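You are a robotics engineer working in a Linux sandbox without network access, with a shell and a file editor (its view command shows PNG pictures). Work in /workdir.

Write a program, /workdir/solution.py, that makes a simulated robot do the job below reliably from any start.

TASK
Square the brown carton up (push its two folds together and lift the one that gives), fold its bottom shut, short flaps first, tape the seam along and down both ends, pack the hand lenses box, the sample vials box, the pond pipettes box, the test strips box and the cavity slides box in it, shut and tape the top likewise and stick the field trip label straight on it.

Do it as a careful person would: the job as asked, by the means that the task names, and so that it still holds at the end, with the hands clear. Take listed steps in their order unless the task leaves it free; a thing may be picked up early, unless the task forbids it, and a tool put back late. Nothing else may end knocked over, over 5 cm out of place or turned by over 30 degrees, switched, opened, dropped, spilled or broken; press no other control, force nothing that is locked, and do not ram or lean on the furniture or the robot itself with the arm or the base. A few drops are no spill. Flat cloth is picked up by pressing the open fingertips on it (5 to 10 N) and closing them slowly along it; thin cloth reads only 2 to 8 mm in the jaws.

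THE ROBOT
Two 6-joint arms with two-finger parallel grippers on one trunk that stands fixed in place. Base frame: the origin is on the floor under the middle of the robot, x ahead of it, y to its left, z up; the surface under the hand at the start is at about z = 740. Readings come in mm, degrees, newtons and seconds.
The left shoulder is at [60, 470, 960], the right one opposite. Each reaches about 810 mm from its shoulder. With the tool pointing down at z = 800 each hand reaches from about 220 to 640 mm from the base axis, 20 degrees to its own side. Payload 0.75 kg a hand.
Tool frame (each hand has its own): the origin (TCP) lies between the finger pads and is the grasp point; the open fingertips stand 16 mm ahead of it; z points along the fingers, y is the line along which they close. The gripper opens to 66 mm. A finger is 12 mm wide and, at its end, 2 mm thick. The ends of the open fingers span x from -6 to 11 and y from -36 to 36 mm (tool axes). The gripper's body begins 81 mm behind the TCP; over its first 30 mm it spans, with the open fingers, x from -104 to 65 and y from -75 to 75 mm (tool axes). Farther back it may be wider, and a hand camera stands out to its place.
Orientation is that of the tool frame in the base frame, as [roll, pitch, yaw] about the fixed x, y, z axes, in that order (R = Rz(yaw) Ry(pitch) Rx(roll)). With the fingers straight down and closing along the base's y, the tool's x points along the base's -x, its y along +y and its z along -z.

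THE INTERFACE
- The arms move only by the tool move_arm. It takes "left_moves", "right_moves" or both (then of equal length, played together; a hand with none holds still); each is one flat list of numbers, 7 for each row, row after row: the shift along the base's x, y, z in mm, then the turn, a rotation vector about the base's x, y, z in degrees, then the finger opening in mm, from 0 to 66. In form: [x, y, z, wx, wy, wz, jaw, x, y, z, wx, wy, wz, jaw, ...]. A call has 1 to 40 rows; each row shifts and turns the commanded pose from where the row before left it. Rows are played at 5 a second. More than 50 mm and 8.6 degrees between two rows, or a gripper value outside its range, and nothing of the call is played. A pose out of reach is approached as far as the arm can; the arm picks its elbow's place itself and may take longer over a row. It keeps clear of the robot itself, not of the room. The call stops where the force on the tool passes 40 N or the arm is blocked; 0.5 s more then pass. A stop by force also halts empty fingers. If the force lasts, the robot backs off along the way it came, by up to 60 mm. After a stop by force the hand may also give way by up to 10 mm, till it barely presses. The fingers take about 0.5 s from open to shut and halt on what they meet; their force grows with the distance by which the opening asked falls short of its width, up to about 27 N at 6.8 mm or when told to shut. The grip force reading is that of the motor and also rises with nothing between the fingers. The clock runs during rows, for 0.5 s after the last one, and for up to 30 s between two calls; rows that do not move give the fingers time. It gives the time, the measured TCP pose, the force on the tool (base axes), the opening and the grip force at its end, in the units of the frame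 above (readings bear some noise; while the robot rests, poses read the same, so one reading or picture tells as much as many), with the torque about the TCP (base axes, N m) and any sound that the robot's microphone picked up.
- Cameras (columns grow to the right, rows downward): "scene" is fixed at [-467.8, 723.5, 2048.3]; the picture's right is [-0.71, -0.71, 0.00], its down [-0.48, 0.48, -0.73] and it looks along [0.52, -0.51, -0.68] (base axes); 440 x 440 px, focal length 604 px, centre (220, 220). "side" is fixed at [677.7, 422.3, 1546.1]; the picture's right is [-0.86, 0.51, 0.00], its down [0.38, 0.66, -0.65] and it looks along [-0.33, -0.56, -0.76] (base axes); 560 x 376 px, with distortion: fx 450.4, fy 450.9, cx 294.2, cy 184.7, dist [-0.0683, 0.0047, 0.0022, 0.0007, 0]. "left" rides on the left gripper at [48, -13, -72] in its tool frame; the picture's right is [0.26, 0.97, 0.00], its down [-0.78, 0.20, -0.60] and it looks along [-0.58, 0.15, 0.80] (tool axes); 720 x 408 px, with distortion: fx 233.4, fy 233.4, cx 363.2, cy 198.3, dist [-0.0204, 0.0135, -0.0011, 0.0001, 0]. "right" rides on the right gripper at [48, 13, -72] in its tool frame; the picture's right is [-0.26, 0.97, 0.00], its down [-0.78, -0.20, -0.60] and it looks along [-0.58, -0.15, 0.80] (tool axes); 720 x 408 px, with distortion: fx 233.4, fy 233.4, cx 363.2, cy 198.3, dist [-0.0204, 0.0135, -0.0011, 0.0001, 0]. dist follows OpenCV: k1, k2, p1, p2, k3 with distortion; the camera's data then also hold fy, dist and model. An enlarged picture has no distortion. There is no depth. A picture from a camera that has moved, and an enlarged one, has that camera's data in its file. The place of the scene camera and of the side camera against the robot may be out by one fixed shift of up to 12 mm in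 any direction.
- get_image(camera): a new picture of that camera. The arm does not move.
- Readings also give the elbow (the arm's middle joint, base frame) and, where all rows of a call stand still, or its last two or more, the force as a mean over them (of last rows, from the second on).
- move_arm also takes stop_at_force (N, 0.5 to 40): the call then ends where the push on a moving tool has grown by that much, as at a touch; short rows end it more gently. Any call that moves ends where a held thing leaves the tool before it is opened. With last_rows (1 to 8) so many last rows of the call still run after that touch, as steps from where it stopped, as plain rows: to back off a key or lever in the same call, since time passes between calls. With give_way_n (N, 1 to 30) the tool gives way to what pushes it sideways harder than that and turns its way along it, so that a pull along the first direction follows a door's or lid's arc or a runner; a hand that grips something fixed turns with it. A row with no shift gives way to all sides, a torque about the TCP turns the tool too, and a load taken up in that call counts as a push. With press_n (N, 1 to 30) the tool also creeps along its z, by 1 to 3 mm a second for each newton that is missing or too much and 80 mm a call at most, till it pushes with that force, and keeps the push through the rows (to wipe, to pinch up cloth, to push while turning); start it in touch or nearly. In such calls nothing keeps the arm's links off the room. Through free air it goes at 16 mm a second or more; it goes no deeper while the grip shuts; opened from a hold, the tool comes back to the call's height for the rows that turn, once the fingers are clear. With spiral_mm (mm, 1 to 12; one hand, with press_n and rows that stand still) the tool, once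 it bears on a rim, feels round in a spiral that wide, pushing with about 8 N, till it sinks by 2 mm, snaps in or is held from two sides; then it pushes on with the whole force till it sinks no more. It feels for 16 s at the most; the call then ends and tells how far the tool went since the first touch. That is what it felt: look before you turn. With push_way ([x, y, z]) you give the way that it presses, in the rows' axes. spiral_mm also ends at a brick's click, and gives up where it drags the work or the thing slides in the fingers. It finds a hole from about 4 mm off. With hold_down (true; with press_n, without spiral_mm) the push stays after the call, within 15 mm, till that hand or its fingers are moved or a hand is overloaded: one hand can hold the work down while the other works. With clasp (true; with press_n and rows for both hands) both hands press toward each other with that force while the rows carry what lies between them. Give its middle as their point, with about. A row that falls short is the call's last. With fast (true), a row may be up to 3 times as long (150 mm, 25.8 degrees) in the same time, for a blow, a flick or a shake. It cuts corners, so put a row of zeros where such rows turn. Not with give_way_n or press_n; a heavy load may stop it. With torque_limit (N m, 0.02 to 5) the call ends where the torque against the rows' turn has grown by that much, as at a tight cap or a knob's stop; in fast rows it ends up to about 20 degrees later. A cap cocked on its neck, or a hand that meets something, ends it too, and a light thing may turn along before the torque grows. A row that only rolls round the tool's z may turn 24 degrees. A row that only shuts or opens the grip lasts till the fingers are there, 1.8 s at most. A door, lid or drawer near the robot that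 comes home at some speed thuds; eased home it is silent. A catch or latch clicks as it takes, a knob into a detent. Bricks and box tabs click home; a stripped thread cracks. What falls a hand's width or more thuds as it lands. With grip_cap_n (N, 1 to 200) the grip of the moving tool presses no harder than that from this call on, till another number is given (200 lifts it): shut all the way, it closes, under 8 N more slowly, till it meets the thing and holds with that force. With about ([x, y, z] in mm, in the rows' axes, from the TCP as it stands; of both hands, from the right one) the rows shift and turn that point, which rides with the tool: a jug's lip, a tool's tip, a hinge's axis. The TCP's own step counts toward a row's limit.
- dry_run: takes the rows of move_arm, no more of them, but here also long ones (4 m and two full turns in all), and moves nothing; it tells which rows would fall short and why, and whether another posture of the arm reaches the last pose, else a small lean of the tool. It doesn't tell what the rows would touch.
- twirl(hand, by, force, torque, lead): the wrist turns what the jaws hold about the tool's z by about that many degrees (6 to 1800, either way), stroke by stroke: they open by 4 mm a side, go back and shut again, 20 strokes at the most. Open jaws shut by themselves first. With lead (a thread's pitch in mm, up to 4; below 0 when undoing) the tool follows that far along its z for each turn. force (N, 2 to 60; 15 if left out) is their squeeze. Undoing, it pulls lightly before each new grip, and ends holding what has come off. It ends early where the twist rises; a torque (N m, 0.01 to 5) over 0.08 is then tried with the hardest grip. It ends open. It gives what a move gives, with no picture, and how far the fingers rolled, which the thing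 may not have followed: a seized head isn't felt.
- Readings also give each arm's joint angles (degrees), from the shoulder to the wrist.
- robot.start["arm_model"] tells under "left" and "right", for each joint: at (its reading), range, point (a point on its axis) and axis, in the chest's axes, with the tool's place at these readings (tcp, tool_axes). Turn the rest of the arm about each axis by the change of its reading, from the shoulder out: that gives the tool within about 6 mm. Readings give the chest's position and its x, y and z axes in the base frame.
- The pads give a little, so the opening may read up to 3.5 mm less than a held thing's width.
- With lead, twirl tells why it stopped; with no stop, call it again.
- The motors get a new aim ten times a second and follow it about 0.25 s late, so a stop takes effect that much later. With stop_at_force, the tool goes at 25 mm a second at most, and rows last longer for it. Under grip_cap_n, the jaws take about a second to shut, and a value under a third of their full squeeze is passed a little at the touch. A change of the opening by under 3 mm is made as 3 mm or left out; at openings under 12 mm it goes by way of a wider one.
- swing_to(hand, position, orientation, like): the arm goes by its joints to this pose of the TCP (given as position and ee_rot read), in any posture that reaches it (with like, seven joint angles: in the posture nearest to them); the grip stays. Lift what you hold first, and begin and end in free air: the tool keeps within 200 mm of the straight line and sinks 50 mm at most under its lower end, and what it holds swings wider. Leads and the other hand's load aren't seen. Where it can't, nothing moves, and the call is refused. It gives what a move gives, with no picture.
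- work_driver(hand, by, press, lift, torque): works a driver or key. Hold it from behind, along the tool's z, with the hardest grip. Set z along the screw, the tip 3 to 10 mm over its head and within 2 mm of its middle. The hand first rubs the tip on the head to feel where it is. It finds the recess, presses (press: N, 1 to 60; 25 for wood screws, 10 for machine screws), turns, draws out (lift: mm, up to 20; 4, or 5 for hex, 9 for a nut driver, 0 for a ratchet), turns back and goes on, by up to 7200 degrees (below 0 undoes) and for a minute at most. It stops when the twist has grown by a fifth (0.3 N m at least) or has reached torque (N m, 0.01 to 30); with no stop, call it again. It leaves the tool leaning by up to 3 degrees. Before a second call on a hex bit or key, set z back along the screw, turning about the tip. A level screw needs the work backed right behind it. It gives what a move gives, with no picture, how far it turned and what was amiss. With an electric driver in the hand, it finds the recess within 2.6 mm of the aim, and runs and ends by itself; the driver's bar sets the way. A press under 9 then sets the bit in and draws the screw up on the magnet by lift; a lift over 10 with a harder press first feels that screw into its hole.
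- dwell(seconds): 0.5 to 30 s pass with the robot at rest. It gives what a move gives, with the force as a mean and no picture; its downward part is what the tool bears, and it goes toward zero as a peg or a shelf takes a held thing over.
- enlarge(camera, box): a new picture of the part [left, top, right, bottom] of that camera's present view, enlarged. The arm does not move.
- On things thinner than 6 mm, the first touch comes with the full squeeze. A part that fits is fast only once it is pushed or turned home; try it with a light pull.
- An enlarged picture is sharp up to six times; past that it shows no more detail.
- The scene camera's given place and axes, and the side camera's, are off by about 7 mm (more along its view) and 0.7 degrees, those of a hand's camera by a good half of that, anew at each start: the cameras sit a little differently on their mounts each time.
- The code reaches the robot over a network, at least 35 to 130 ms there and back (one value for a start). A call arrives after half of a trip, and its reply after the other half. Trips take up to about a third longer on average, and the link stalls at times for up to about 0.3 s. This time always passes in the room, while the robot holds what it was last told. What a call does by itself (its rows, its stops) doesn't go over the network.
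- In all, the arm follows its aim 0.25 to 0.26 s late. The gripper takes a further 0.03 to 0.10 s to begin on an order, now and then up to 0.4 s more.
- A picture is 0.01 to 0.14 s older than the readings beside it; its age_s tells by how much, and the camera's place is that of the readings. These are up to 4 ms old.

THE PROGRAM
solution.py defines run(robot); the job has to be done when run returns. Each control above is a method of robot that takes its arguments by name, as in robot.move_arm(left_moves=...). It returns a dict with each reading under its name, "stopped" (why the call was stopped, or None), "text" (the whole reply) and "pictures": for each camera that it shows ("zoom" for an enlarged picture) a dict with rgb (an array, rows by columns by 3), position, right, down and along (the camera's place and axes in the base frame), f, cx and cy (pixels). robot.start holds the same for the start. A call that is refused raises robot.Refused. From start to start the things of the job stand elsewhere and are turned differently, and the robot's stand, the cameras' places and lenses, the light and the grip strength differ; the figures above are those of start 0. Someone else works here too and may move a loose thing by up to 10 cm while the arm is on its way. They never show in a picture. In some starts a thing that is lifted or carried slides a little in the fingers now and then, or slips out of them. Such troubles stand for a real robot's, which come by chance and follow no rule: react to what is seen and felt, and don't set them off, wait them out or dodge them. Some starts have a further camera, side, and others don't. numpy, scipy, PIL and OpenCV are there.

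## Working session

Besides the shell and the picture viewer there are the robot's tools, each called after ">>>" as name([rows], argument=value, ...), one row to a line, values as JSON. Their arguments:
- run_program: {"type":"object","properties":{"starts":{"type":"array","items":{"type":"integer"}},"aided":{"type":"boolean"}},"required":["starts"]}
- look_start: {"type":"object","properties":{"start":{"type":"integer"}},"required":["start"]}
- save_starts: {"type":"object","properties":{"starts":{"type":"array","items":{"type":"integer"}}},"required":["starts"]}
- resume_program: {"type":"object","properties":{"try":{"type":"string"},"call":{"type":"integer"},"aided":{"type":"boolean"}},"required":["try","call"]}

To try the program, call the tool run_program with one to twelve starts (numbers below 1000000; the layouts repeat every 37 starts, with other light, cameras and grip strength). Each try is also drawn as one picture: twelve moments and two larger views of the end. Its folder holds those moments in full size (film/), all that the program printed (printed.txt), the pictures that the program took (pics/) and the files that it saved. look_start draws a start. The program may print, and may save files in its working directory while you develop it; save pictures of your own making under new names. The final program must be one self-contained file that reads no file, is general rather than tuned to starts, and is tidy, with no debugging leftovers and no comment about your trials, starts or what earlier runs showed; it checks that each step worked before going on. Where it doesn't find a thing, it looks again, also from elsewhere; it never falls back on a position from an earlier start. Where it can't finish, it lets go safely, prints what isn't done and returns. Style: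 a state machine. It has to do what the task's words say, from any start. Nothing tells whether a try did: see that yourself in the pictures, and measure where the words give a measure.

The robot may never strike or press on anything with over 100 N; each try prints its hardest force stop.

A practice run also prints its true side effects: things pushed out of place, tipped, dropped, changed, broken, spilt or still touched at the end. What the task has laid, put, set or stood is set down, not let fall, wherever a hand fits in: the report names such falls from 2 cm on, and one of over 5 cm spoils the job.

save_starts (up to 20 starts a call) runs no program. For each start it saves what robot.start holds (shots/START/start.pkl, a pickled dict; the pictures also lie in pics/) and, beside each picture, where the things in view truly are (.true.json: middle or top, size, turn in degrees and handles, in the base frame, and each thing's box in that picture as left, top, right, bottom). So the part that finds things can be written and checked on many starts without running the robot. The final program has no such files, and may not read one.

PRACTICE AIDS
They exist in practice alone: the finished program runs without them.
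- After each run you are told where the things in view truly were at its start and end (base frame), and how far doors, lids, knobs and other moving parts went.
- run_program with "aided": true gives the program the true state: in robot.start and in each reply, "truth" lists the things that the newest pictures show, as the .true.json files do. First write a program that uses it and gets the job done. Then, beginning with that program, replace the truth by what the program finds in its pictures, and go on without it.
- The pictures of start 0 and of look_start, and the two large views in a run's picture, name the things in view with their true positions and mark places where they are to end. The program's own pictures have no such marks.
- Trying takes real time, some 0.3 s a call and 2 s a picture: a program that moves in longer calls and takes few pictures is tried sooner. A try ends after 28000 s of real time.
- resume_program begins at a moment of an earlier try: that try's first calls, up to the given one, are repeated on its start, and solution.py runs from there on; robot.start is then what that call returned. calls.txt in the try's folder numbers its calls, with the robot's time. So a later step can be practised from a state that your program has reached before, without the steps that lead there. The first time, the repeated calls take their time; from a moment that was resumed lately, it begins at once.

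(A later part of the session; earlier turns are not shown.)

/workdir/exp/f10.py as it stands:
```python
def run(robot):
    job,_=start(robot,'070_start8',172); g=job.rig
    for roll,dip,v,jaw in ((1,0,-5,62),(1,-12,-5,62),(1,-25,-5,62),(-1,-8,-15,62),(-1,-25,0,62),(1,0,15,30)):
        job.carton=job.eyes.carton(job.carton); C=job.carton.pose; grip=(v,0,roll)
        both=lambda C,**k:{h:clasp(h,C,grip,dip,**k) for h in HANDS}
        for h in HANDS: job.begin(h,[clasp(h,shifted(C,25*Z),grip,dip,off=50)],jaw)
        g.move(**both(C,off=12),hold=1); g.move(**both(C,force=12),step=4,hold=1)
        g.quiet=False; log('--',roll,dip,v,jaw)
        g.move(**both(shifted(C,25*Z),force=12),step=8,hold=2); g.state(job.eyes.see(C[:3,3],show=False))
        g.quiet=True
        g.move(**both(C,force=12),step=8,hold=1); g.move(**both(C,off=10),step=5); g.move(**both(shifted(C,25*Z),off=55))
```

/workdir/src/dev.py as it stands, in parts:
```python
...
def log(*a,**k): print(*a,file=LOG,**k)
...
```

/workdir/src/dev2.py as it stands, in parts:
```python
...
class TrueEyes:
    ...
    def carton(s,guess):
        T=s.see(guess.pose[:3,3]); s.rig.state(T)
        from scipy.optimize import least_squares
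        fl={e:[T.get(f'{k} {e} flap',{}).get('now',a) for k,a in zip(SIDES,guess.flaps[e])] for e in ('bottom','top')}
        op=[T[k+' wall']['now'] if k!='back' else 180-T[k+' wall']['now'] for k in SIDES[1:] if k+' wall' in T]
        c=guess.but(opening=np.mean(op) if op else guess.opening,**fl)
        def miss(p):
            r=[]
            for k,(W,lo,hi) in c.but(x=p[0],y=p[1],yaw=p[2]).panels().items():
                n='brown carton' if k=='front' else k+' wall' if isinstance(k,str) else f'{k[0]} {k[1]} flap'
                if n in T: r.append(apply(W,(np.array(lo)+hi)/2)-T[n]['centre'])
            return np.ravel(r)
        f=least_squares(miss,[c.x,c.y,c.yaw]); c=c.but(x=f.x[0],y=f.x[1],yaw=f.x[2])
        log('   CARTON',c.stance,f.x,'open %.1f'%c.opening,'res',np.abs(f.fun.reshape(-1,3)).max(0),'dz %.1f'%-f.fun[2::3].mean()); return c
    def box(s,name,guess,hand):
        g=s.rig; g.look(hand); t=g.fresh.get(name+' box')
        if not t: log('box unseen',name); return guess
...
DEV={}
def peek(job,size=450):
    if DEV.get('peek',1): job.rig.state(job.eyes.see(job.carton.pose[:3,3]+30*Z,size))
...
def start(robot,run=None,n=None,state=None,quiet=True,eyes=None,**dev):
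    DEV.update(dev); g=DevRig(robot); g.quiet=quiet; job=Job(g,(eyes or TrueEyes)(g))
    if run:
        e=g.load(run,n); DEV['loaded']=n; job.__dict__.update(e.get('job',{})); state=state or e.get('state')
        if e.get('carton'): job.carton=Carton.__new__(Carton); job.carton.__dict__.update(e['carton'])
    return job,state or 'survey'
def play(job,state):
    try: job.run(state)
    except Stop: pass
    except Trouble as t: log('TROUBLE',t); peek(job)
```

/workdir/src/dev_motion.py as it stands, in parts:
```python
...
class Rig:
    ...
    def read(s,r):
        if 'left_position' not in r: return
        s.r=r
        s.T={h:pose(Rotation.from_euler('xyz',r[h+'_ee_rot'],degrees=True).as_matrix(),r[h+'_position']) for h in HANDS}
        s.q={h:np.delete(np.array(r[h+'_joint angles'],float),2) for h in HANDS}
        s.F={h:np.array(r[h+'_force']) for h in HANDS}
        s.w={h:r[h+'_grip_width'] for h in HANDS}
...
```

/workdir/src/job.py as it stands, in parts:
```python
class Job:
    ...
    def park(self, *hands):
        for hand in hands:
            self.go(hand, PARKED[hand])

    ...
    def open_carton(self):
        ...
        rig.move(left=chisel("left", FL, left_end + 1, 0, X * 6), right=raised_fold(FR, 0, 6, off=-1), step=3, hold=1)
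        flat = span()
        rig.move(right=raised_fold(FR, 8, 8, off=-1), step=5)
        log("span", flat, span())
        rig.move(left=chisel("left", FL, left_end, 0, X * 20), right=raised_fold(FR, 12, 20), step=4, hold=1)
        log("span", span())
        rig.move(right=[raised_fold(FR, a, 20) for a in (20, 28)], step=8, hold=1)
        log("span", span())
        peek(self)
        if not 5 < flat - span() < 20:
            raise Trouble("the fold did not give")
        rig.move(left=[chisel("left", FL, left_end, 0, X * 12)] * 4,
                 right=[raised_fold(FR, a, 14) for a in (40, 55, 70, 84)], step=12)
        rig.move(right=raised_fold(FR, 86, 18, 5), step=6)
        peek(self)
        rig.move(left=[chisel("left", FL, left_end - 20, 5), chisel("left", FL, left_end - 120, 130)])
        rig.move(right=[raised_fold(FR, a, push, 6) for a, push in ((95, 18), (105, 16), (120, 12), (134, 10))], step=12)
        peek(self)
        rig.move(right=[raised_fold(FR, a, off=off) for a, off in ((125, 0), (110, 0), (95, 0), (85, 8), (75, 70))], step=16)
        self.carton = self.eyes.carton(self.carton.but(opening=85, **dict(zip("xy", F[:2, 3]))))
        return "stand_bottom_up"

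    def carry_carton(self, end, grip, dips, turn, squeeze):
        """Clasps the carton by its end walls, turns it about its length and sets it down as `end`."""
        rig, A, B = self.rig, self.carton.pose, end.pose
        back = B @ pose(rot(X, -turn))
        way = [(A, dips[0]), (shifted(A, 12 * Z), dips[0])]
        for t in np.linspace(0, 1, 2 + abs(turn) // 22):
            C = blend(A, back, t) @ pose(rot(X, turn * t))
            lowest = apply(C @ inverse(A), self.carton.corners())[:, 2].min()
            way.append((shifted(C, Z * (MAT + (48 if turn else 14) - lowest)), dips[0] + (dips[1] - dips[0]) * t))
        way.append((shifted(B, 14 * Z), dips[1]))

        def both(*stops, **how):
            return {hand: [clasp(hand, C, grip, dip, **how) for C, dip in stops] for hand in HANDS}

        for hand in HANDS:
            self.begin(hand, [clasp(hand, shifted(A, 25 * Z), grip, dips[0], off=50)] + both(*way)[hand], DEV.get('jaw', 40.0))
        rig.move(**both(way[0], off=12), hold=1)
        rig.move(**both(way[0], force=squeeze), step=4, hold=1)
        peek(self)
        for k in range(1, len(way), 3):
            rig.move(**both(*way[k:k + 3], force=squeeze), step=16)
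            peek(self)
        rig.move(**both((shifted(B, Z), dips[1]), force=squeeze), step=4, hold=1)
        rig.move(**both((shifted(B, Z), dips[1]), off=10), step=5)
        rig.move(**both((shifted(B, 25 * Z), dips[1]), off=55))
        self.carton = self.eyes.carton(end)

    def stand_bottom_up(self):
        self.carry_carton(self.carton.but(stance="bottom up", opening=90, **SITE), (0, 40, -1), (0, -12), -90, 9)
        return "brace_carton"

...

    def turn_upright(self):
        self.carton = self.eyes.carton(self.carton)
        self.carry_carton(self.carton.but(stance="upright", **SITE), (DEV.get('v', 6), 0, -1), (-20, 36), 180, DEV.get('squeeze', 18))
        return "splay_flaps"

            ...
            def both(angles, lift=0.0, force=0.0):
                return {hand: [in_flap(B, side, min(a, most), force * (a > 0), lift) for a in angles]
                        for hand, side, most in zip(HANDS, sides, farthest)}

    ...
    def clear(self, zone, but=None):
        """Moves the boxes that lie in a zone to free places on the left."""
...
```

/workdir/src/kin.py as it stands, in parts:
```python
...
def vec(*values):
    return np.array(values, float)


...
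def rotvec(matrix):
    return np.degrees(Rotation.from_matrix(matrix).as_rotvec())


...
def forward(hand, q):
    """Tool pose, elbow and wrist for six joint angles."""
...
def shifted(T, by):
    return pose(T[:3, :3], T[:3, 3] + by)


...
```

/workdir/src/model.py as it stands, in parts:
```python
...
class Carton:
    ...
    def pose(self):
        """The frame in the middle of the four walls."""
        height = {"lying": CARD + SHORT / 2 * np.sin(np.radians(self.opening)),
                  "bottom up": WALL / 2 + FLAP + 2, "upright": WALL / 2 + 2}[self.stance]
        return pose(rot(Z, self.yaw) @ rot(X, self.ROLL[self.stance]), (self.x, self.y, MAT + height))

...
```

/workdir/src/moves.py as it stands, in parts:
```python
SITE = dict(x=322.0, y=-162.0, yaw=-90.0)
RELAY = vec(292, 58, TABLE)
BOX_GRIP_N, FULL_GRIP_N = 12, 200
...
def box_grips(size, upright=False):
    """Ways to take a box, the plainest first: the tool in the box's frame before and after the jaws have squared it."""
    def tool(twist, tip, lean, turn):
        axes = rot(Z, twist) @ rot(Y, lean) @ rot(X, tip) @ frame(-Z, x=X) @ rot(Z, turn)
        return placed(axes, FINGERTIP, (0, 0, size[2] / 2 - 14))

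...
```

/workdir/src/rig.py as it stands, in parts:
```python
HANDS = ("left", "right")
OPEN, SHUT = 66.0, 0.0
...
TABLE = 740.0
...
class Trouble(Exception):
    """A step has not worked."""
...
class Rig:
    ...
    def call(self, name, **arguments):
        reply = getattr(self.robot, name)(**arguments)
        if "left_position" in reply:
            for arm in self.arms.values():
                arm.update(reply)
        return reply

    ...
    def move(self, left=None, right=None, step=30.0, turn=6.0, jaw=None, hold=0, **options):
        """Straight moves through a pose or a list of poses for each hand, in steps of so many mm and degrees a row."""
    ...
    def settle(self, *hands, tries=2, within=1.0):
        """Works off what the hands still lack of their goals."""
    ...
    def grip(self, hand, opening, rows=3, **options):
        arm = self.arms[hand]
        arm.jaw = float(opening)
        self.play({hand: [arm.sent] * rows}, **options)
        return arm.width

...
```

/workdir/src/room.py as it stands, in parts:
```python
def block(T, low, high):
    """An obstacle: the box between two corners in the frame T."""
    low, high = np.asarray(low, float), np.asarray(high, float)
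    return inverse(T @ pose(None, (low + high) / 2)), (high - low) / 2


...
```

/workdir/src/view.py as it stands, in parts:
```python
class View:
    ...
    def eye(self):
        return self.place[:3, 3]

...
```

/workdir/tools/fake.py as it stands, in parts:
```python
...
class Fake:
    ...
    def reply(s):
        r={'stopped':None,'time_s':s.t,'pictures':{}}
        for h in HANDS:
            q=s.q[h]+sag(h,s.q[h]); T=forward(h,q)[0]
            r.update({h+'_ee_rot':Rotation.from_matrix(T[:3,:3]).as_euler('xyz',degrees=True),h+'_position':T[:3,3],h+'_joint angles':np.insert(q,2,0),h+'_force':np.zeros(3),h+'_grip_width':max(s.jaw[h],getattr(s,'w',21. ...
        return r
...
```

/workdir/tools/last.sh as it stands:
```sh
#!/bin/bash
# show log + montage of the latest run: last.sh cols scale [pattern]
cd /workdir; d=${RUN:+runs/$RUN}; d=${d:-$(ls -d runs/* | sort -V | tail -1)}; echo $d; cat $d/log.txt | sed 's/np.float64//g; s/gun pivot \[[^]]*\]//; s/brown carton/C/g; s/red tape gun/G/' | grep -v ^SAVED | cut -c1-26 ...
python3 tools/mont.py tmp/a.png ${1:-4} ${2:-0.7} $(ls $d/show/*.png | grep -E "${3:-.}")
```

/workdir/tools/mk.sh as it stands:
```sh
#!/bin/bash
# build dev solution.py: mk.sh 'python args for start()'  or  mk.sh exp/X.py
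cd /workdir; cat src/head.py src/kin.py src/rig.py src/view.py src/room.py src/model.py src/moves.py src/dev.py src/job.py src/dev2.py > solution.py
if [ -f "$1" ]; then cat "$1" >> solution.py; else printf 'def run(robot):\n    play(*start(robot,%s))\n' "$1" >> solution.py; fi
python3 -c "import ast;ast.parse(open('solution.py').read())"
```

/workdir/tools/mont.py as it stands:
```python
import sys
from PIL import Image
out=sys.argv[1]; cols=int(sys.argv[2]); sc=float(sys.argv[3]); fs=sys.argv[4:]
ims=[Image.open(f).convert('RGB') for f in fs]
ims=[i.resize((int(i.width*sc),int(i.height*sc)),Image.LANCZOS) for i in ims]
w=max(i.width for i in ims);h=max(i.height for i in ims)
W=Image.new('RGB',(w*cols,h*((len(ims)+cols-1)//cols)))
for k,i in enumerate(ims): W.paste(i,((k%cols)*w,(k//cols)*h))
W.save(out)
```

```bash
cd /workdir && tools/last.sh 4 0.7 | grep -v CARTON
```

```text
runs/073_start8
   TRUTH {'C': ([250.0, -153.0, 858.0], -88.0, 90)} Bb=90 Bw=93 Fb=90 Lb=90 Lw=87 Rb=90 Rt=-0 Rw=87
-- 1 0 -5 62
179 t284 l p[309.9 -30.5 888.7] e[ 8.6  8.9 -8.6] F[ 3.  4. -8.] w62.2 r p[ 328.5 -278.5  892.3] e[11.  -9.8 -1.2] F[  6. -10.  -9.] w61.9 
   TRUTH {'C': ([254.0, -155.0, 882.0], -87.0, 90)} Bb=90 Fb=90 Lb=90 Lt=0 Lw=87 Rb=90 Rt=-0 Rw=87
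   TRUTH {'C': ([249.0, -153.0, 858.0], -87.0, 90)} Bb=90 Fb=90 Lb=90 Lt=0 Lw=87 Rb=90 Rt=-0 Rw=87
-- 1 -12 -5 62
191 t296 l p[308.8 -28.9 891.1] e[  9.5  10.1 -10.8] F[ 4.  4. -9.] w62.2 r p[ 329.2 -276.4  896.6] e[ 10.5 -11.4  -0.8] F[  5. -10.  -7.] w61.9 
   TRUTH {'C': ([252.0, -154.0, 882.0], -85.0, 90)} Bb=90 Fb=90 Lb=90 Lt=0 Lw=87 Rb=90 Rt=-0 Rw=87
   TRUTH {'C': ([248.0, -152.0, 858.0], -86.0, 90)} Bb=90 Fb=90 Lb=90 Lt=0 Lw=87 Rb=90 Rt=-0 Rw=87
-- 1 -25 -5 62
203 t308 l p[310.9 -26.  895.3] e[ 13.9  13.1 -10.7] F[-0. 12. -6.] w61.9 r p[ 329.2 -272.1  898. ] e[  9.2 -12.7  -3.4] F[  0. -13.  -7.] w61.6 
   TRUTH {'C': ([250.0, -152.0, 858.0], -84.0, 90)} Bb=90 Fb=90 Lb=90 Lt=0 Lw=87 Rb=90 Rt=-0 Rw=87
   TRUTH {'C': ([250.0, -152.0, 858.0], -83.0, 90)} Bb=90 Fb=90 Lb=90 Lt=0 Lw=87 Rb=90 Rt=-0 Rw=87
-- -1 -8 -15 62
215 t331 l p[300.5 -22.4 892.9] e[ 6.1  8.3 -7.6] F[ 3.  2. -9.] w62.2 r p[ 337.1 -270.8  894.8] e[ 10.3 -11.   -1.2] F[ 6. -8. -8.] w61.9 
   TRUTH {'C': ([253.0, -152.0, 882.0], -82.0, 90)} Bb=90 Fb=90 Lb=90 Lt=0 Lw=87 Rb=90 Rt=-0 Rw=87
   TRUTH {'C': ([250.0, -150.0, 858.0], -82.0, 90)} Bb=90 Fb=90 Lb=90 Lt=0 Lw=87 Rb=90 Rt=-0 Rw=87
-- -1 -25 0 62
227 t343 l p[303.7 -17.4 883.6] e[10.3 10.8 -8.6] F[ 1.  8. -8.] w61.9 r p[ 337.5 -267.5  883.9] e[  8.2 -12.3  -3.2] F[  6. -10.  -6.] w61.6 
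   TRUTH {'C': ([250.0, -150.0, 858.0], -80.0, 90)} Bb=90 Fb=90 Lb=90 Lt=0 Lw=87 Rb=90 Rt=-0 Rw=87
   TRUTH {'C': ([250.0, -149.0, 858.0], -80.0, 90)} Bb=90 Fb=90 Lb=90 Lt=0 Lw=87 Rb=90 Rt=-0 Rw=87
-- 1 0 15 30
239 t366 l p[293.  -17.3 871.2] e[ 3.5  6.3 -7.2] F[  1.   3. -10.] w30.5 r p[ 344.5 -261.   871.8] e[ 11.8 -11.2  -1.5] F[ 7. -9. -9.] w29.7 
   TRUTH {'C': ([252.0, -149.0, 881.0], -78.0, 90)} Bb=90 Fb=90 Lb=90 Lt=0 Lw=87 Rb=90 Rt=-0 Rw=87
```

```bash
cd /workdir
python3 - <<'E'
s=open('src/job.py').read()
s=s.replace("(DEV.get('v', 6), 0, -1), (-20, 36), 180, DEV.get('squeeze', 18))","(14, 0, -1), (-12, 12), 180)")
s=s.replace("(0, -12), -90, 9)","(0, -12), -90)").replace(", turn, squeeze):",", turn):").replace("force=squeeze","force=12").replace("DEV.get('jaw', 40.0))","OPEN - 10 - abs(grip[1]) * 0.4)")
s=s.replace('''        peek(self)
        for k in range(1, len(way), 3):
            rig.move(**both(*way[k:k + 3], force=12), step=16)
            peek(self)
''','''        rig.move(**both(*way[1:], force=12), step=16)
        peek(self)
''')
s=s.replace('''    def turn_upright(self):
''','''    def turn_upright(self):
        self.park(*HANDS)
        self.clear(WORK_ZONE)
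''')
open('src/job.py','w').write(s)
s=open('src/moves.py').read()
s=s.replace('RELAY = vec','WORK_ZONE = block(np.eye(4), (232, -300, TABLE), (385, 135, TABLE + 60))\nRELAY = vec')
open('src/moves.py','w').write(s)
s=open('src/dev2.py').read()
s=s.replace("'dz %.1f'%-f.fun[2::3].mean()); return c","'dz %.1f'%-f.fun[2::3].mean())\n        if np.abs(f.fun).max()>25: raise Trouble('dev: carton not as expected')\n        return c")
open('src/dev2.py','w').write(s)
E
python3 tools/fake.py 8 2>&1 | grep -A4 "== turn_upright"; tools/mk.sh "'070_start8',172,stop='fold_short_flaps'"
```

```text
== turn_upright
   width hand lenses 52.0 0
   put [0. 0. 2.]
    {'left': array([13., 23.]), 'right': array([-0., 17.])} t251
== splay_flaps
```

>>> resume_program(try="070_start8", call=172, aided=true)

```text
start 8: the program ran to its end; ended at 952 s after 497 calls; force stops 0; side effects: none; picture: runs/074_start8/film.png
truly, at the start (base frame, mm): brown carton middle [390.0, -133.0, 743.0], turned -90.0 degrees; hand lenses box middle [283.0, 62.0, 756.0], turned -134.0 degrees; brown carton inside top [350.0, -133.0, 815.0], turned -90.0 degrees; sample vials box middle [438.0, 75.0, 757.0], turned 179.0 degrees; pond pipettes box middle [421.0, 240.0, 754.0], turned -88.0 degrees; test strips box middle [286.0, 250.0, 753.0], turned -109.0 degrees; cavity slides box middle [590.0, 115.0, 751.0], turned 120.0 degrees; field trip label middle [598.0, -108.0, 815.0], turned -90.0 degrees; brown carton back wall middle [390.0, -273.0, 752.0], turned to 178.0 degrees (shut 90.0, open 0.0); brown carton back top flap middle [471.0, -273.0, 752.0], turned to 0.0 degrees (shut 90.0, open 0.0); brown carton front top flap middle [471.0, -133.0, 743.0], turned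 to 0.0 degrees (shut 90.0, open 0.0); brown carton left wall middle [390.0, -98.0, 750.0], turned to 2.0 degrees (shut 90.0, open 0.0); brown carton back bottom flap middle [309.0, -273.0, 752.0], turned to 0.0 degrees (shut 90.0, open 0.0); brown carton left top flap middle [467.0, -98.0, 750.0], turned to 0.0 degrees (shut 90.0, open 0.0); brown carton front bottom flap middle [309.0, -133.0, 743.0], turned to 0.0 degrees (shut 90.0, open 0.0); brown carton left bottom flap middle [313.0, -98.0, 750.0], turned to 0.0 degrees (shut 90.0, open 0.0)
truly, at the end (base frame, mm): brown carton middle [385.0, -150.0, 789.0], turned -91.0 degrees; hand lenses box middle [280.0, 57.0, 756.0], turned 79.0 degrees; brown carton inside top [313.0, -149.0, 749.0], turned -91.0 degrees; sample vials box middle [438.0, 75.0, 757.0], turned 179.0 degrees; pond pipettes box middle [421.0, 240.0, 754.0], turned -88.0 degrees; test strips box middle [286.0, 250.0, 753.0], turned -109.0 degrees; cavity slides box middle [590.0, 115.0, 751.0], turned 120.0 degrees; field trip label middle [598.0, -108.0, 815.0], turned -90.0 degrees; brown carton left top flap middle [314.0, -25.0, 860.0], turned to -35.2 degrees (shut 90.0, open 0.0); brown carton left wall middle [314.0, -45.0, 789.0], turned to 87.4 degrees (shut 90.0, open 0.0); brown carton front top flap middle [412.0, -151.0, 857.0], turned to -51.5 degrees (shut 90.0, open 0.0); brown carton left bottom flap middle [315.0, -81.0, 747.0], turned to 89.9 degrees (shut 90.0, open 0.0); brown carton right top flap middle [312.0, -281.0, 859.0], turned to -37.3 degrees (shut 90.0, open 0.0); brown carton back top flap middle [219.0, -154.0, 863.0], turned to -37.6 degrees (shut 90.0, open 0.0); brown carton back wall middle [241.0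, -154.0, 789.0], turned to 92.6 degrees (shut 90.0, open 0.0); brown carton back bottom flap middle [277.0, -155.0, 743.0], turned to 90.2 degrees (shut 90.0, open 0.0)
truly, parts that move: brown carton back wall turns from 90 (shut) to 0 (open) degrees: 178 at the start, 92.6 to 178 on the way, 92.6 at the end; brown carton back top flap turns from 90 (shut) to 0 (open) degrees: 0 at the start, -75.7 to 1.4 on the way, -37.6 at the end; brown carton front top flap turns from 90 (shut) to 0 (open) degrees: 0 at the start, -100.3 to 0.4 on the way, -51.5 at the end; brown carton left wall turns from 90 (shut) to 0 (open) degrees: 2 at the start, 2 to 87.4 on the way, 87.4 at the end; brown carton back bottom flap turns from 90 (shut) to 0 (open) degrees: 0 at the start, 0 to 90.2 on the way, 90.2 at the end; brown carton left top flap turns from 90 (shut) to 0 (open) degrees: 0 at the start, -71.7 to 0 on the way, -35.2 at the end; brown carton front bottom flap turns from 90 (shut) to 0 (open) degrees: 0 at the start, 0 to 90.3 on the way, 90.2 at the end; brown carton left bottom flap turns from 90 (shut) to 0 (open) degrees: 0 at the start, 0 to 89.9 on the way, 89.9 at the end
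```

```bash
cd /workdir && tools/last.sh 5 0.6
```

```text
runs/074_start8
== turn_upright 172
   box hand lenses [283.0, 62.0, 756.0] -134.0 0 was [283.  62. 756.]
   width hand lenses 51.2 9.7
   put [2.5 0.6 1.4]
   TRUTH {'C': ([250.0, -153.0, 858.0], -88.0, 90), 'G': ([445.0, -518.0, 769.0], 9.0, 0)} Bb=90 Fb=90 Lt=0 Lw=87 Rb=90 Rt=-0 Rw=87
   CARTON bottom up [ 322.  -153.9  -88.3] open 87.4 res [1.1 0.8 1. ] dz -0.7
   TRUTH {'C': ([386.0, -156.0, 797.0], -92.0, 90)} Bb=90 Bw=93 Fb=90 Lb=90 Lt=0 Lw=87 Rb=90 Rt=-0 Rw=87
   TRUTH {'C': ([384.0, -157.0, 789.0], -91.0, 90)} Bt=1 Bw=93 Ft=-0 Lb=90 Lt=0 Lw=87 Rb=90 Rt=-0 Rw=87
   CARTON upright [ 312.  -159.   -90.7] open 87.4 res [0.3 1.  1. ] dz 0.6
== splay_flaps 202
   TRUTH {'C': ([384.0, -153.0, 789.0], -91.0, 90)} Bt=1 Bw=93 Ft=-0 Lb=90 Lt=-72 Lw=87 Rb=90 Rt=-76 Rw=87
   TRUTH {'C': ([385.0, -153.0, 789.0], -91.0, 90)} Bt=1 Bw=93 Ft=-0 Lb=90 Lt=-35 Lw=87 Rb=90 Rt=-37 Rw=87
   CARTON upright [ 312.7 -155.1  -90.8] open 87.4 res [0.5 1.1 1.4] dz 0.7
   TRUTH {'C': ([387.0, -149.0, 789.0], -90.0, 90)} Bb=90 Bt=-76 Bw=93 Fb=90 Ft=-100 Lb=90 Lt=-35 Lw=87
   TRUTH {'C': ([385.0, -150.0, 789.0], -91.0, 90)} Bb=90 Bt=-38 Bw=93 Fb=90 Ft=-52 Lt=-35 Lw=87 Rt=-37
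   CARTON upright [ 312.8 -152.3  -90.9] open 87.4 res [1.2 0.5 1.4] dz 0.7
== pack_boxes 220
   box hand lenses [540.0, 270.0, 756.0] -23.0 0 was [540. 270. 756.]
   width hand lenses 51.2 9.8
   put [-2.4  0.9  0.1]
== pack_boxes 233
   box hand lenses [292.0, 62.0, 756.0] 80.0 0 was [292.  58. 756.]
   width hand lenses 51.2 9.8
   put [-3.5  1.5  1.4]
== pack_boxes 246
   box hand lenses [291.0, 58.0, 756.0] 80.0 0 was [292.  58. 756.]
   width hand lenses 51.2 9.7
   put [-3.6  2.1  3. ]
== pack_boxes 259
   box hand lenses [290.0, 59.0, 756.0] 80.0 0 was [292.  58. 756.]
   width hand lenses 51.2 9.8
   put [-2.8  2.6  2.6]
== pack_boxes 272
   box hand lenses [290.0, 59.0, 756.0] 80.0 0 was [292.  58. 756.]
   width hand lenses 51.2 9.8
   put [-3.1  2.   2.6]
== pack_boxes 284
   box hand lenses [290.0, 59.0, 756.0] 80.0 0 was [292.  58. 756.]
   width hand lenses 51.2 9.5
   put [-2.8  1.6  3.1]
== pack_boxes 297
   box hand lenses [291.0, 59.0, 756.0] 80.0 0 was [292.  58. 756.]
   width hand lenses 51.2 9.7
   put [-2.3  1.9  5.1]
== pack_boxes 310
   box hand lenses [290.0, 57.0, 756.0] 80.0 0 was [292.  58. 756.]
   width hand lenses 51.2 9.7
   put [-2.6  0.6  5.2]
== pack_boxes 322
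   box hand lenses [292.0, 58.0, 756.0] 81.0 0 was [292.  58. 756.]
   width hand lenses 51.2 9.9
   put [-2.8  2.   3.8]
== pack_boxes 335
   box hand lenses [290.0, 58.0, 756.0] 80.0 0 was [292.  58. 756.]
   width hand lenses 51.2 9.8
   put [-2.5  0.1  3.8]
== pack_boxes 348
   box hand lenses [292.0, 58.0, 756.0] 80.0 0 was [292.  58. 756.]
   width hand lenses 51.2 9.6
   put [-1.9  1.2  5.2]
== pack_boxes 361
   box hand lenses [291.0, 57.0, 756.0] 80.0 0 was [292.  58. 756.]
   width hand lenses 51.2 9.4
   put [-2.1  1.4  4.1]
== pack_boxes 374
   box hand lenses [291.0, 60.0, 756.0] 80.0 0 was [292.  58. 756.]
   width hand lenses 51.2 9.5
   put [-2.3  2.5  5.3]
== pack_boxes 387
   box hand lenses [290.0, 58.0, 756.0] 80.0 0 was [292.  58. 756.]
   width hand lenses 51.2 9.7
   put [-3.   1.5  5.7]
== pack_boxes 400
   box hand lenses [291.0, 58.0, 756.0] 80.0 0 was [292.  58. 756.]
   width hand lenses 51.2 9.7
   put [-3.1  1.4  6.9]
== pack_boxes 413
   box hand lenses [291.0, 57.0, 756.0] 80.0 0 was [292.  58. 756.]
   width hand lenses 51.2 10.2
   put [-2.1  2.6  6.3]
== pack_boxes 426
   box hand lenses [290.0, 60.0, 756.0] 80.0 0 was [292.  58. 756.]
   width hand lenses 51.2 9.8
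   put [-1.6  1.6  5.4]
== pack_boxes 439
   box hand lenses [290.0, 57.0, 756.0] 80.0 0 was [292.  58. 756.]
   width hand lenses 51.2 9.7
   put [-0.7  0.5  3.3]
== pack_boxes 452
   box hand lenses [292.0, 59.0, 756.0] 80.0 0 was [292.  58. 756.]
   width hand lenses 51.2 9.5
   put [-0.6  1.6  6.6]
== pack_boxes 465
   box hand lenses [290.0, 57.0, 756.0] 80.0 0 was [292.  58. 756.]
   width hand lenses 51.2 10.7
   put [-0.4  2.   6.2]
== pack_boxes 478
   box hand lenses [290.0, 57.0, 756.0] 80.0 0 was [292.  58. 756.]
   width hand lenses 51.2 9.4
   put [-0.4  1.6  6.8]
== pack_boxes 491
   box hand lenses [290.0, 57.0, 756.0] 80.0 0 was [292.  58. 756.]
   width hand lenses 51.2 9.6
   put [-0.6  2.3  6.7]
== pack_boxes 504
   box hand lenses [290.0, 58.0, 756.0] 80.0 0 was [292.  58. 756.]
   width hand lenses 51.2 9.9
   put [-0.   3.3  7.3]
== pack_boxes 517
   box hand lenses [289.0, 57.0, 756.0] 80.0 0 was [292.  58. 756.]
   width hand lenses 51.2 9.9
   put [0.  3.5 8.4]
== pack_boxes 530
   box hand lenses [288.0, 56.0, 756.0] 80.0 0 was [292.  58. 756.]
   width hand lenses 51.2 10.1
   put [0.4 3.3 8.3]
== pack_boxes 543
   box hand lenses [289.0, 57.0, 756.0] 80.0 0 was [292.  58. 756.]
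   width hand lenses 51.2 9.8
   put [0.8 4.6 8.5]
== pack_boxes 556
   box hand lenses [287.0, 58.0, 756.0] 79.0 0 was [292.  58. 756.]
   width hand lenses 51.2 9.9
   put [0.  3.5 9. ]
== pack_boxes 569
   box hand lenses [289.0, 59.0, 756.0] 80.0 0 was [292.  58. 756.]
   width hand lenses 51.2 10.2
   put [-0.   4.7  9.8]
== pack_boxes 582
   box hand lenses [287.0, 57.0, 756.0] 80.0 0 was [292.  58. 756.]
   width hand lenses 51.2 10.3
   put [1.3 5.2 9.5]
== pack_boxes 595
   box hand lenses [287.0, 57.0, 756.0] 80.0 0 was [292.  58. 756.]
   width hand lenses 51.2 9.9
   put [1.2 3.9 9.3]
== pack_boxes 608
   box hand lenses [288.0, 58.0, 756.0] 80.0 0 was [292.  58. 756.]
   width hand lenses 51.2 9.8
   put [ 1.5  4.7 10.7]
== pack_boxes 621
   box hand lenses [287.0, 57.0, 756.0] 79.0 0 was [292.  58. 756.]
   width hand lenses 51.2 10.1
   put [ 1.   5.6 11.8]
== pack_boxes 634
   box hand lenses [286.0, 57.0, 756.0] 80.0 0 was [292.  58. 756.]
   width hand lenses 51.2 10.3
   put [ 1.5  7.  11.6]
== pack_boxes 647
   box hand lenses [285.0, 56.0, 756.0] 79.0 0 was [292.  58. 756.]
   width hand lenses 51.2 9.3
   put [ 2.1  5.8 11.6]
== pack_boxes 660
   box hand lenses [286.0, 57.0, 756.0] 80.0 0 was [292.  58. 756.]
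   width hand lenses 51.2 9.6
667 t952 l p[282.   60.5 823.3] e[-5.6 -5.5 -9.4] F[ 2. -2.  1.] w30.8 stopped in row 5 (left hand): the held thing left the tool; the commanded pose is now the measured one
TROUBLE dev: stopped
   TRUTH {'C': ([385.0, -150.0, 789.0], -91.0, 90)} Bb=90 Bt=-38 Bw=93 Ft=-52 Lb=90 Lt=-35 Lw=87 Rt=-37
```

View /workdir/tmp/a.png

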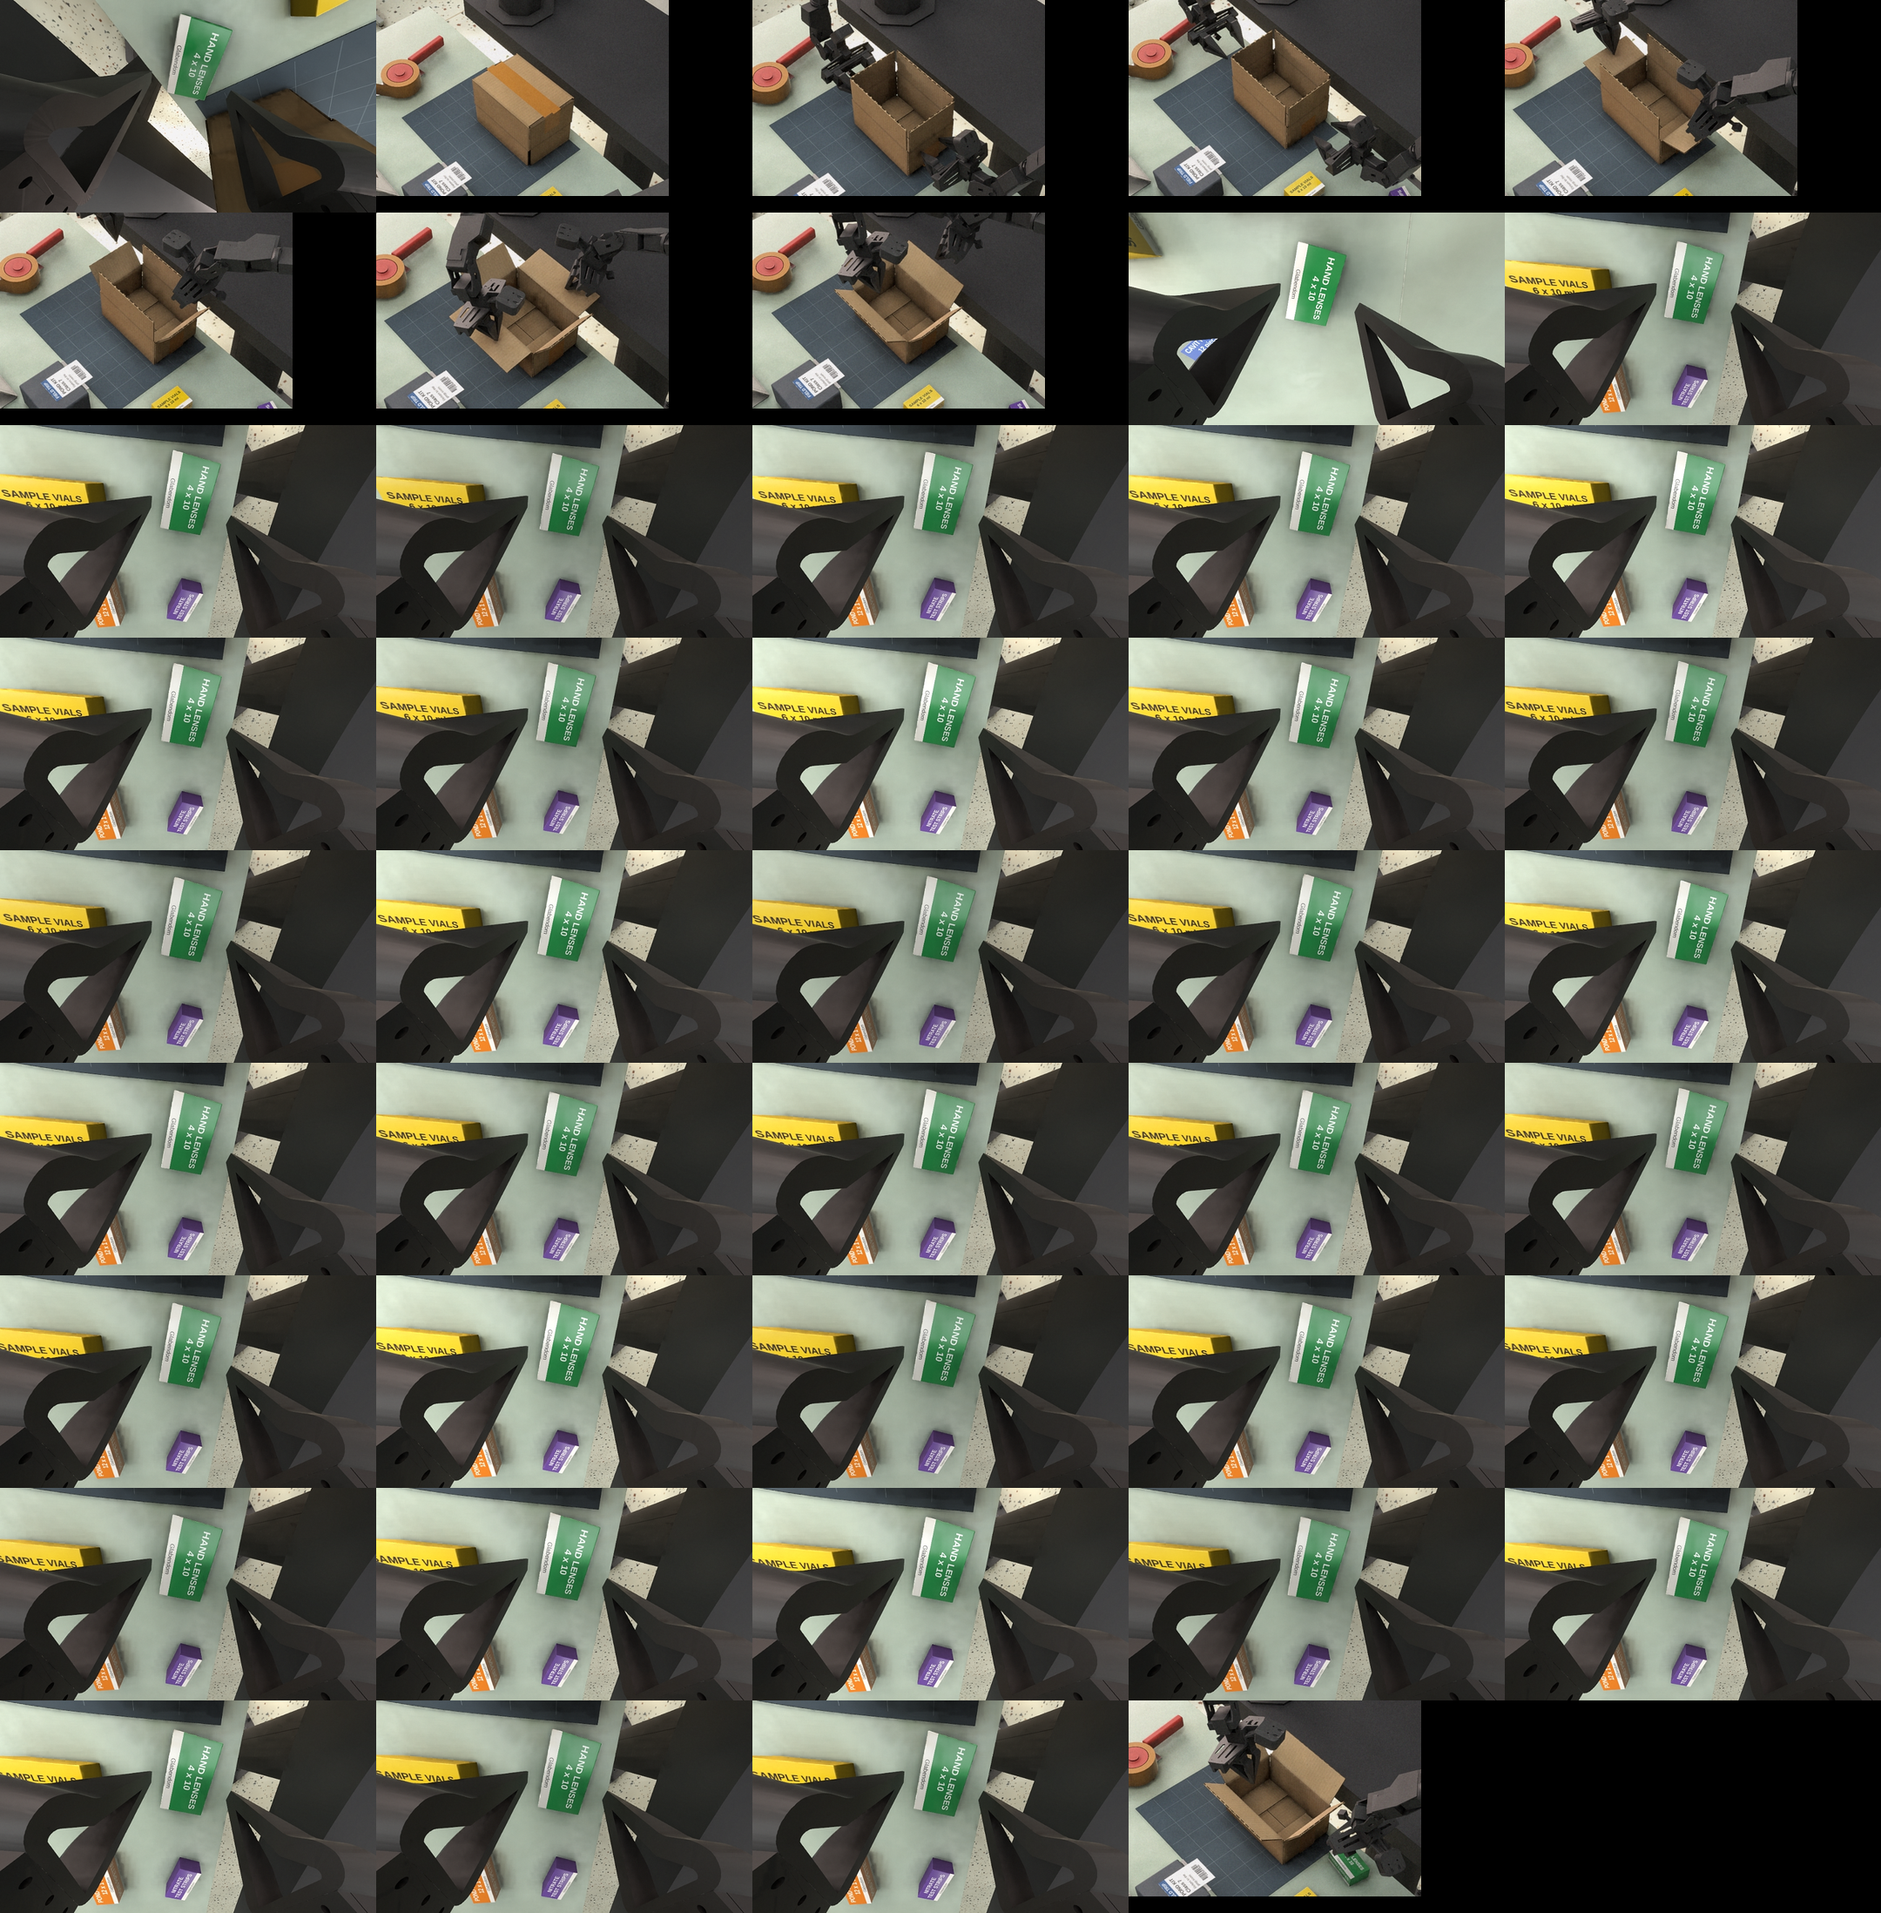

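```bash
cd /workdir && cat > exp/f11.py <<'E'
def run(robot):
    job,_=start(robot,'074_start8',220); g=job.rig
    r=robot.dry_run(left_moves=[0,0,1,0,0,0,0]); log({k:v for k,v in r.items() if k not in('pictures','truth')})
    r=robot.dry_run(left_moves=[2000,0,1,0,0,0,0]); log(r['text'][:900])
    log(forward('left',g.left.sent)[0][:3,3])
    g.play({'left':[g.left.sent]}); log(g.reply['text'][:1500])
E
tools/mk.sh exp/f11.py
```

```text
(no output)
```

>>> resume_program(try="074_start8", call=220, aided=false)

```text
start 8: the program crashed; ended at 364 s after 2 calls; force stops 0; side effects: none; picture: runs/075_start8/film.png
truly, at the start (base frame, mm): brown carton middle [390.0, -133.0, 743.0], turned -90.0 degrees; hand lenses box middle [283.0, 62.0, 756.0], turned -134.0 degrees; brown carton inside top [350.0, -133.0, 815.0], turned -90.0 degrees; sample vials box middle [438.0, 75.0, 757.0], turned 179.0 degrees; pond pipettes box middle [421.0, 240.0, 754.0], turned -88.0 degrees; test strips box middle [286.0, 250.0, 753.0], turned -109.0 degrees; cavity slides box middle [590.0, 115.0, 751.0], turned 120.0 degrees; field trip label middle [598.0, -108.0, 815.0], turned -90.0 degrees; brown carton back wall middle [390.0, -273.0, 752.0], turned to 178.0 degrees (shut 90.0, open 0.0); brown carton back top flap middle [471.0, -273.0, 752.0], turned to 0.0 degrees (shut 90.0, open 0.0); brown carton front top flap middle [471.0, -133.0, 743.0], turned to 0.0 degrees (shut 90.0, open 0.0); brown carton left wall middle [390.0, -98.0, 750.0], turned to 2.0 degrees (shut 90.0, open 0.0); brown carton back bottom flap middle [309.0, -273.0, 752.0], turned to 0.0 degrees (shut 90.0, open 0.0); brown carton left top flap middle [467.0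, -98.0, 750.0], turned to 0.0 degrees (shut 90.0, open 0.0); brown carton front bottom flap middle [309.0, -133.0, 743.0], turned to 0.0 degrees (shut 90.0, open 0.0); brown carton left bottom flap middle [313.0, -98.0, 750.0], turned to 0.0 degrees (shut 90.0, open 0.0)
truly, at the end (base frame, mm): brown carton middle [385.0, -150.0, 789.0], turned -91.0 degrees; hand lenses box middle [540.0, 270.0, 756.0], turned -23.0 degrees; brown carton inside top [313.0, -149.0, 749.0], turned -91.0 degrees; sample vials box middle [438.0, 75.0, 757.0], turned 179.0 degrees; pond pipettes box middle [421.0, 240.0, 754.0], turned -88.0 degrees; test strips box middle [286.0, 250.0, 753.0], turned -109.0 degrees; cavity slides box middle [590.0, 115.0, 751.0], turned 120.0 degrees; field trip label middle [598.0, -108.0, 815.0], turned -90.0 degrees; brown carton back top flap middle [219.0, -154.0, 863.0], turned to -37.6 degrees (shut 90.0, open 0.0); brown carton front top flap middle [412.0, -151.0, 857.0], turned to -51.5 degrees (shut 90.0, open 0.0); brown carton left top flap middle [314.0, -25.0, 860.0], turned to -35.2 degrees (shut 90.0, open 0.0); brown carton back wall middle [241.0, -154.0, 789.0], turned to 92.6 degrees (shut 90.0, open 0.0); brown carton right top flap middle [312.0, -281.0, 859.0], turned to -37.3 degrees (shut 90.0, open 0.0); brown carton left wall middle [314.0, -45.0, 789.0], turned to 87.4 degrees (shut 90.0, open 0.0); brown carton front bottom flap middle [349.0, -150.0, 743.0], turned to 90.2 degrees (shut 90.0, open 0.0); brown carton back bottom flap middle [277.0, -155.0, 743.0], turned to 90.2 degrees (shut 90.0, open 0.0)
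truly, parts that move: brown carton back wall turns from 90 (shut) to 0 (open) degrees: 178 at the start, 92.6 to 178 on the way, 92.6 at the end; brown carton back top flap turns from 90 (shut) to 0 (open) degrees: 0 at the start, -75.7 to 1.4 on the way, -37.6 at the end; brown carton front top flap turns from 90 (shut) to 0 (open) degrees: 0 at the start, -100.3 to 0.4 on the way, -51.5 at the end; brown carton left wall turns from 90 (shut) to 0 (open) degrees: 2 at the start, 2 to 87.4 on the way, 87.4 at the end; brown carton back bottom flap turns from 90 (shut) to 0 (open) degrees: 0 at the start, 0 to 90.2 on the way, 90.2 at the end; brown carton left top flap turns from 90 (shut) to 0 (open) degrees: 0 at the start, -71.7 to 0 on the way, -35.2 at the end; brown carton front bottom flap turns from 90 (shut) to 0 (open) degrees: 0 at the start, 0 to 90.3 on the way, 90.2 at the end; brown carton left bottom flap turns from 90 (shut) to 0 (open) degrees: 0 at the start, 0 to 89.9 on the way, 89.9 at the end
Traceback (most recent call last):
  File "solution.py", line 1332, in run
    r=robot.dry_run(left_moves=[2000,0,1,0,0,0,0]); log(r['text'][:900])
Refused: 2000 is not a number from -1500 to 1500
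```

```bash
cd /workdir && cat runs/075*/log.txt | cut -c1-900
```

```text
{'stopped': None, 'text': 'every row is in reach', 'every row is in reach': ''}
```

```bash
cd /workdir && cat > exp/f11.py <<'E'
def run(robot):
    job,_=start(robot,'074_start8',220); g=job.rig; job.park('left'); a=g.left; T=a.goal
    np.set_printoptions(precision=2)
    def probe(name):
        g.move(left=[shifted(T,vec(30,20,40)),T],hold=1); log(name,a.pose[:3,3]-T[:3,3],rotvec(a.pose[:3,:3]@T[:3,:3].T))
    probe('0'); probe('1')
    for k in range(3): g.call('move_arm',left_moves=[0,0.04,0.04,0,0,0.04,0]*40)
    probe('tiny (4.8 expected)'); g.call('move_arm',left_moves=[0,-4.8,-4.8,0,0,-4.8,0]); probe('back')
    for k in range(8): g.grip('left',40); g.grip('left',SHUT,rows=6,grip_cap_n=12)
    probe('grips')
    for k in range(8): g.move(left=[shifted(T,vec(13,7,-60)),shifted(T,vec(3,5,-20))],step=15,hold=1); g.settle('left',tries=1)
    probe('moves')
    G=forward('left',a.sent)[0]
    r=g.call('swing_to',hand='left',position=G[:3,3].tolist(),orientation=Rotation.from_matrix(G[:3,:3]).as_euler('xyz',degrees=True).tolist()); log(r['time_s'],r['stopped'],a.read[:3,3]-G[:3,3])
    probe('swing')
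E
tools/mk.sh exp/f11.py
```

```text
(no output)
```

>>> resume_program(try="074_start8", call=220, aided=true)

```text
start 8: the program ran to its end; ended at 473 s after 45 calls; force stops 0; side effects: none; picture: runs/076_start8/film.png
truly, at the start (base frame, mm): brown carton middle [390.0, -133.0, 743.0], turned -90.0 degrees; hand lenses box middle [283.0, 62.0, 756.0], turned -134.0 degrees; brown carton inside top [350.0, -133.0, 815.0], turned -90.0 degrees; sample vials box middle [438.0, 75.0, 757.0], turned 179.0 degrees; pond pipettes box middle [421.0, 240.0, 754.0], turned -88.0 degrees; test strips box middle [286.0, 250.0, 753.0], turned -109.0 degrees; cavity slides box middle [590.0, 115.0, 751.0], turned 120.0 degrees; field trip label middle [598.0, -108.0, 815.0], turned -90.0 degrees; brown carton back wall middle [390.0, -273.0, 752.0], turned to 178.0 degrees (shut 90.0, open 0.0); brown carton back top flap middle [471.0, -273.0, 752.0], turned to 0.0 degrees (shut 90.0, open 0.0); brown carton front top flap middle [471.0, -133.0, 743.0], turned to 0.0 degrees (shut 90.0, open 0.0); brown carton left wall middle [390.0, -98.0, 750.0], turned to 2.0 degrees (shut 90.0, open 0.0); brown carton back bottom flap middle [309.0, -273.0, 752.0], turned to 0.0 degrees (shut 90.0, open 0.0); brown carton left top flap middle [467.0, -98.0, 750.0], turned to 0.0 degrees (shut 90.0, open 0.0); brown carton front bottom flap middle [309.0, -133.0, 743.0], turned to 0.0 degrees (shut 90.0, open 0.0); brown carton left bottom flap middle [313.0, -98.0, 750.0], turned to 0.0 degrees (shut 90.0, open 0.0)
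truly, at the end (base frame, mm): brown carton middle [385.0, -150.0, 789.0], turned -91.0 degrees; hand lenses box middle [540.0, 270.0, 756.0], turned -23.0 degrees; brown carton inside top [313.0, -149.0, 749.0], turned -91.0 degrees; sample vials box middle [438.0, 75.0, 757.0], turned 179.0 degrees; pond pipettes box middle [421.0, 240.0, 754.0], turned -88.0 degrees; test strips box middle [286.0, 250.0, 753.0], turned -109.0 degrees; cavity slides box middle [590.0, 115.0, 751.0], turned 120.0 degrees; field trip label middle [598.0, -108.0, 815.0], turned -90.0 degrees; brown carton front top flap middle [412.0, -151.0, 857.0], turned to -51.5 degrees (shut 90.0, open 0.0); brown carton left top flap middle [314.0, -25.0, 860.0], turned to -35.2 degrees (shut 90.0, open 0.0); brown carton right top flap middle [312.0, -281.0, 859.0], turned to -37.3 degrees (shut 90.0, open 0.0); brown carton back top flap middle [219.0, -154.0, 863.0], turned to -37.6 degrees (shut 90.0, open 0.0); brown carton left wall middle [314.0, -45.0, 789.0], turned to 87.4 degrees (shut 90.0, open 0.0); brown carton front bottom flap middle [349.0, -150.0, 743.0], turned to 90.2 degrees (shut 90.0, open 0.0); brown carton right wall middle [311.0, -259.0, 789.0], turned to 87.4 degrees (shut 90.0, open 0.0); brown carton back wall middle [241.0, -154.0, 789.0], turned to 92.6 degrees (shut 90.0, open 0.0)
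truly, parts that move: brown carton back wall turns from 90 (shut) to 0 (open) degrees: 178 at the start, 92.6 to 178 on the way, 92.6 at the end; brown carton back top flap turns from 90 (shut) to 0 (open) degrees: 0 at the start, -37.6 to 0 on the way, -37.6 at the end; brown carton front top flap turns from 90 (shut) to 0 (open) degrees: 0 at the start, -51.5 to 0 on the way, -51.5 at the end; brown carton left wall turns from 90 (shut) to 0 (open) degrees: 2 at the start, 2 to 87.4 on the way, 87.4 at the end; brown carton back bottom flap turns from 90 (shut) to 0 (open) degrees: 0 at the start, 0 to 90.2 on the way, 90.2 at the end; brown carton left top flap turns from 90 (shut) to 0 (open) degrees: 0 at the start, -35.2 to 0 on the way, -35.2 at the end; brown carton front bottom flap turns from 90 (shut) to 0 (open) degrees: 0 at the start, 0 to 90.2 on the way, 90.2 at the end; brown carton left bottom flap turns from 90 (shut) to 0 (open) degrees: 0 at the start, 0 to 0 on the way, 0 at the end
```

```bash
cd /workdir && cat runs/076*/log.txt | cut -c1-300
```

```text
0 [-1.73  3.82  1.56] [ 0.6  -0.38  0.15]
1 [-2.92  4.49  0.56] [ 0.68 -0.42 -0.12]
tiny (4.8 expected) [-1.66  5.05  1.34] [ 0.88 -0.06  4.91]
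back [ 0.87 -1.57 -3.57] [ 0.65 -0.24  0.11]
grips [ 0.78 -1.21 -2.64] [ 0.55 -0.23 -0.03]
moves [-2.06 -0.44 -2.48] [ 0.62 -0.34  0.09]
471.4 None [-1.25  0.2  -6.94]
swing [0.01 0.66 1.65] [ 0.01 -0.35 -0.01]
```

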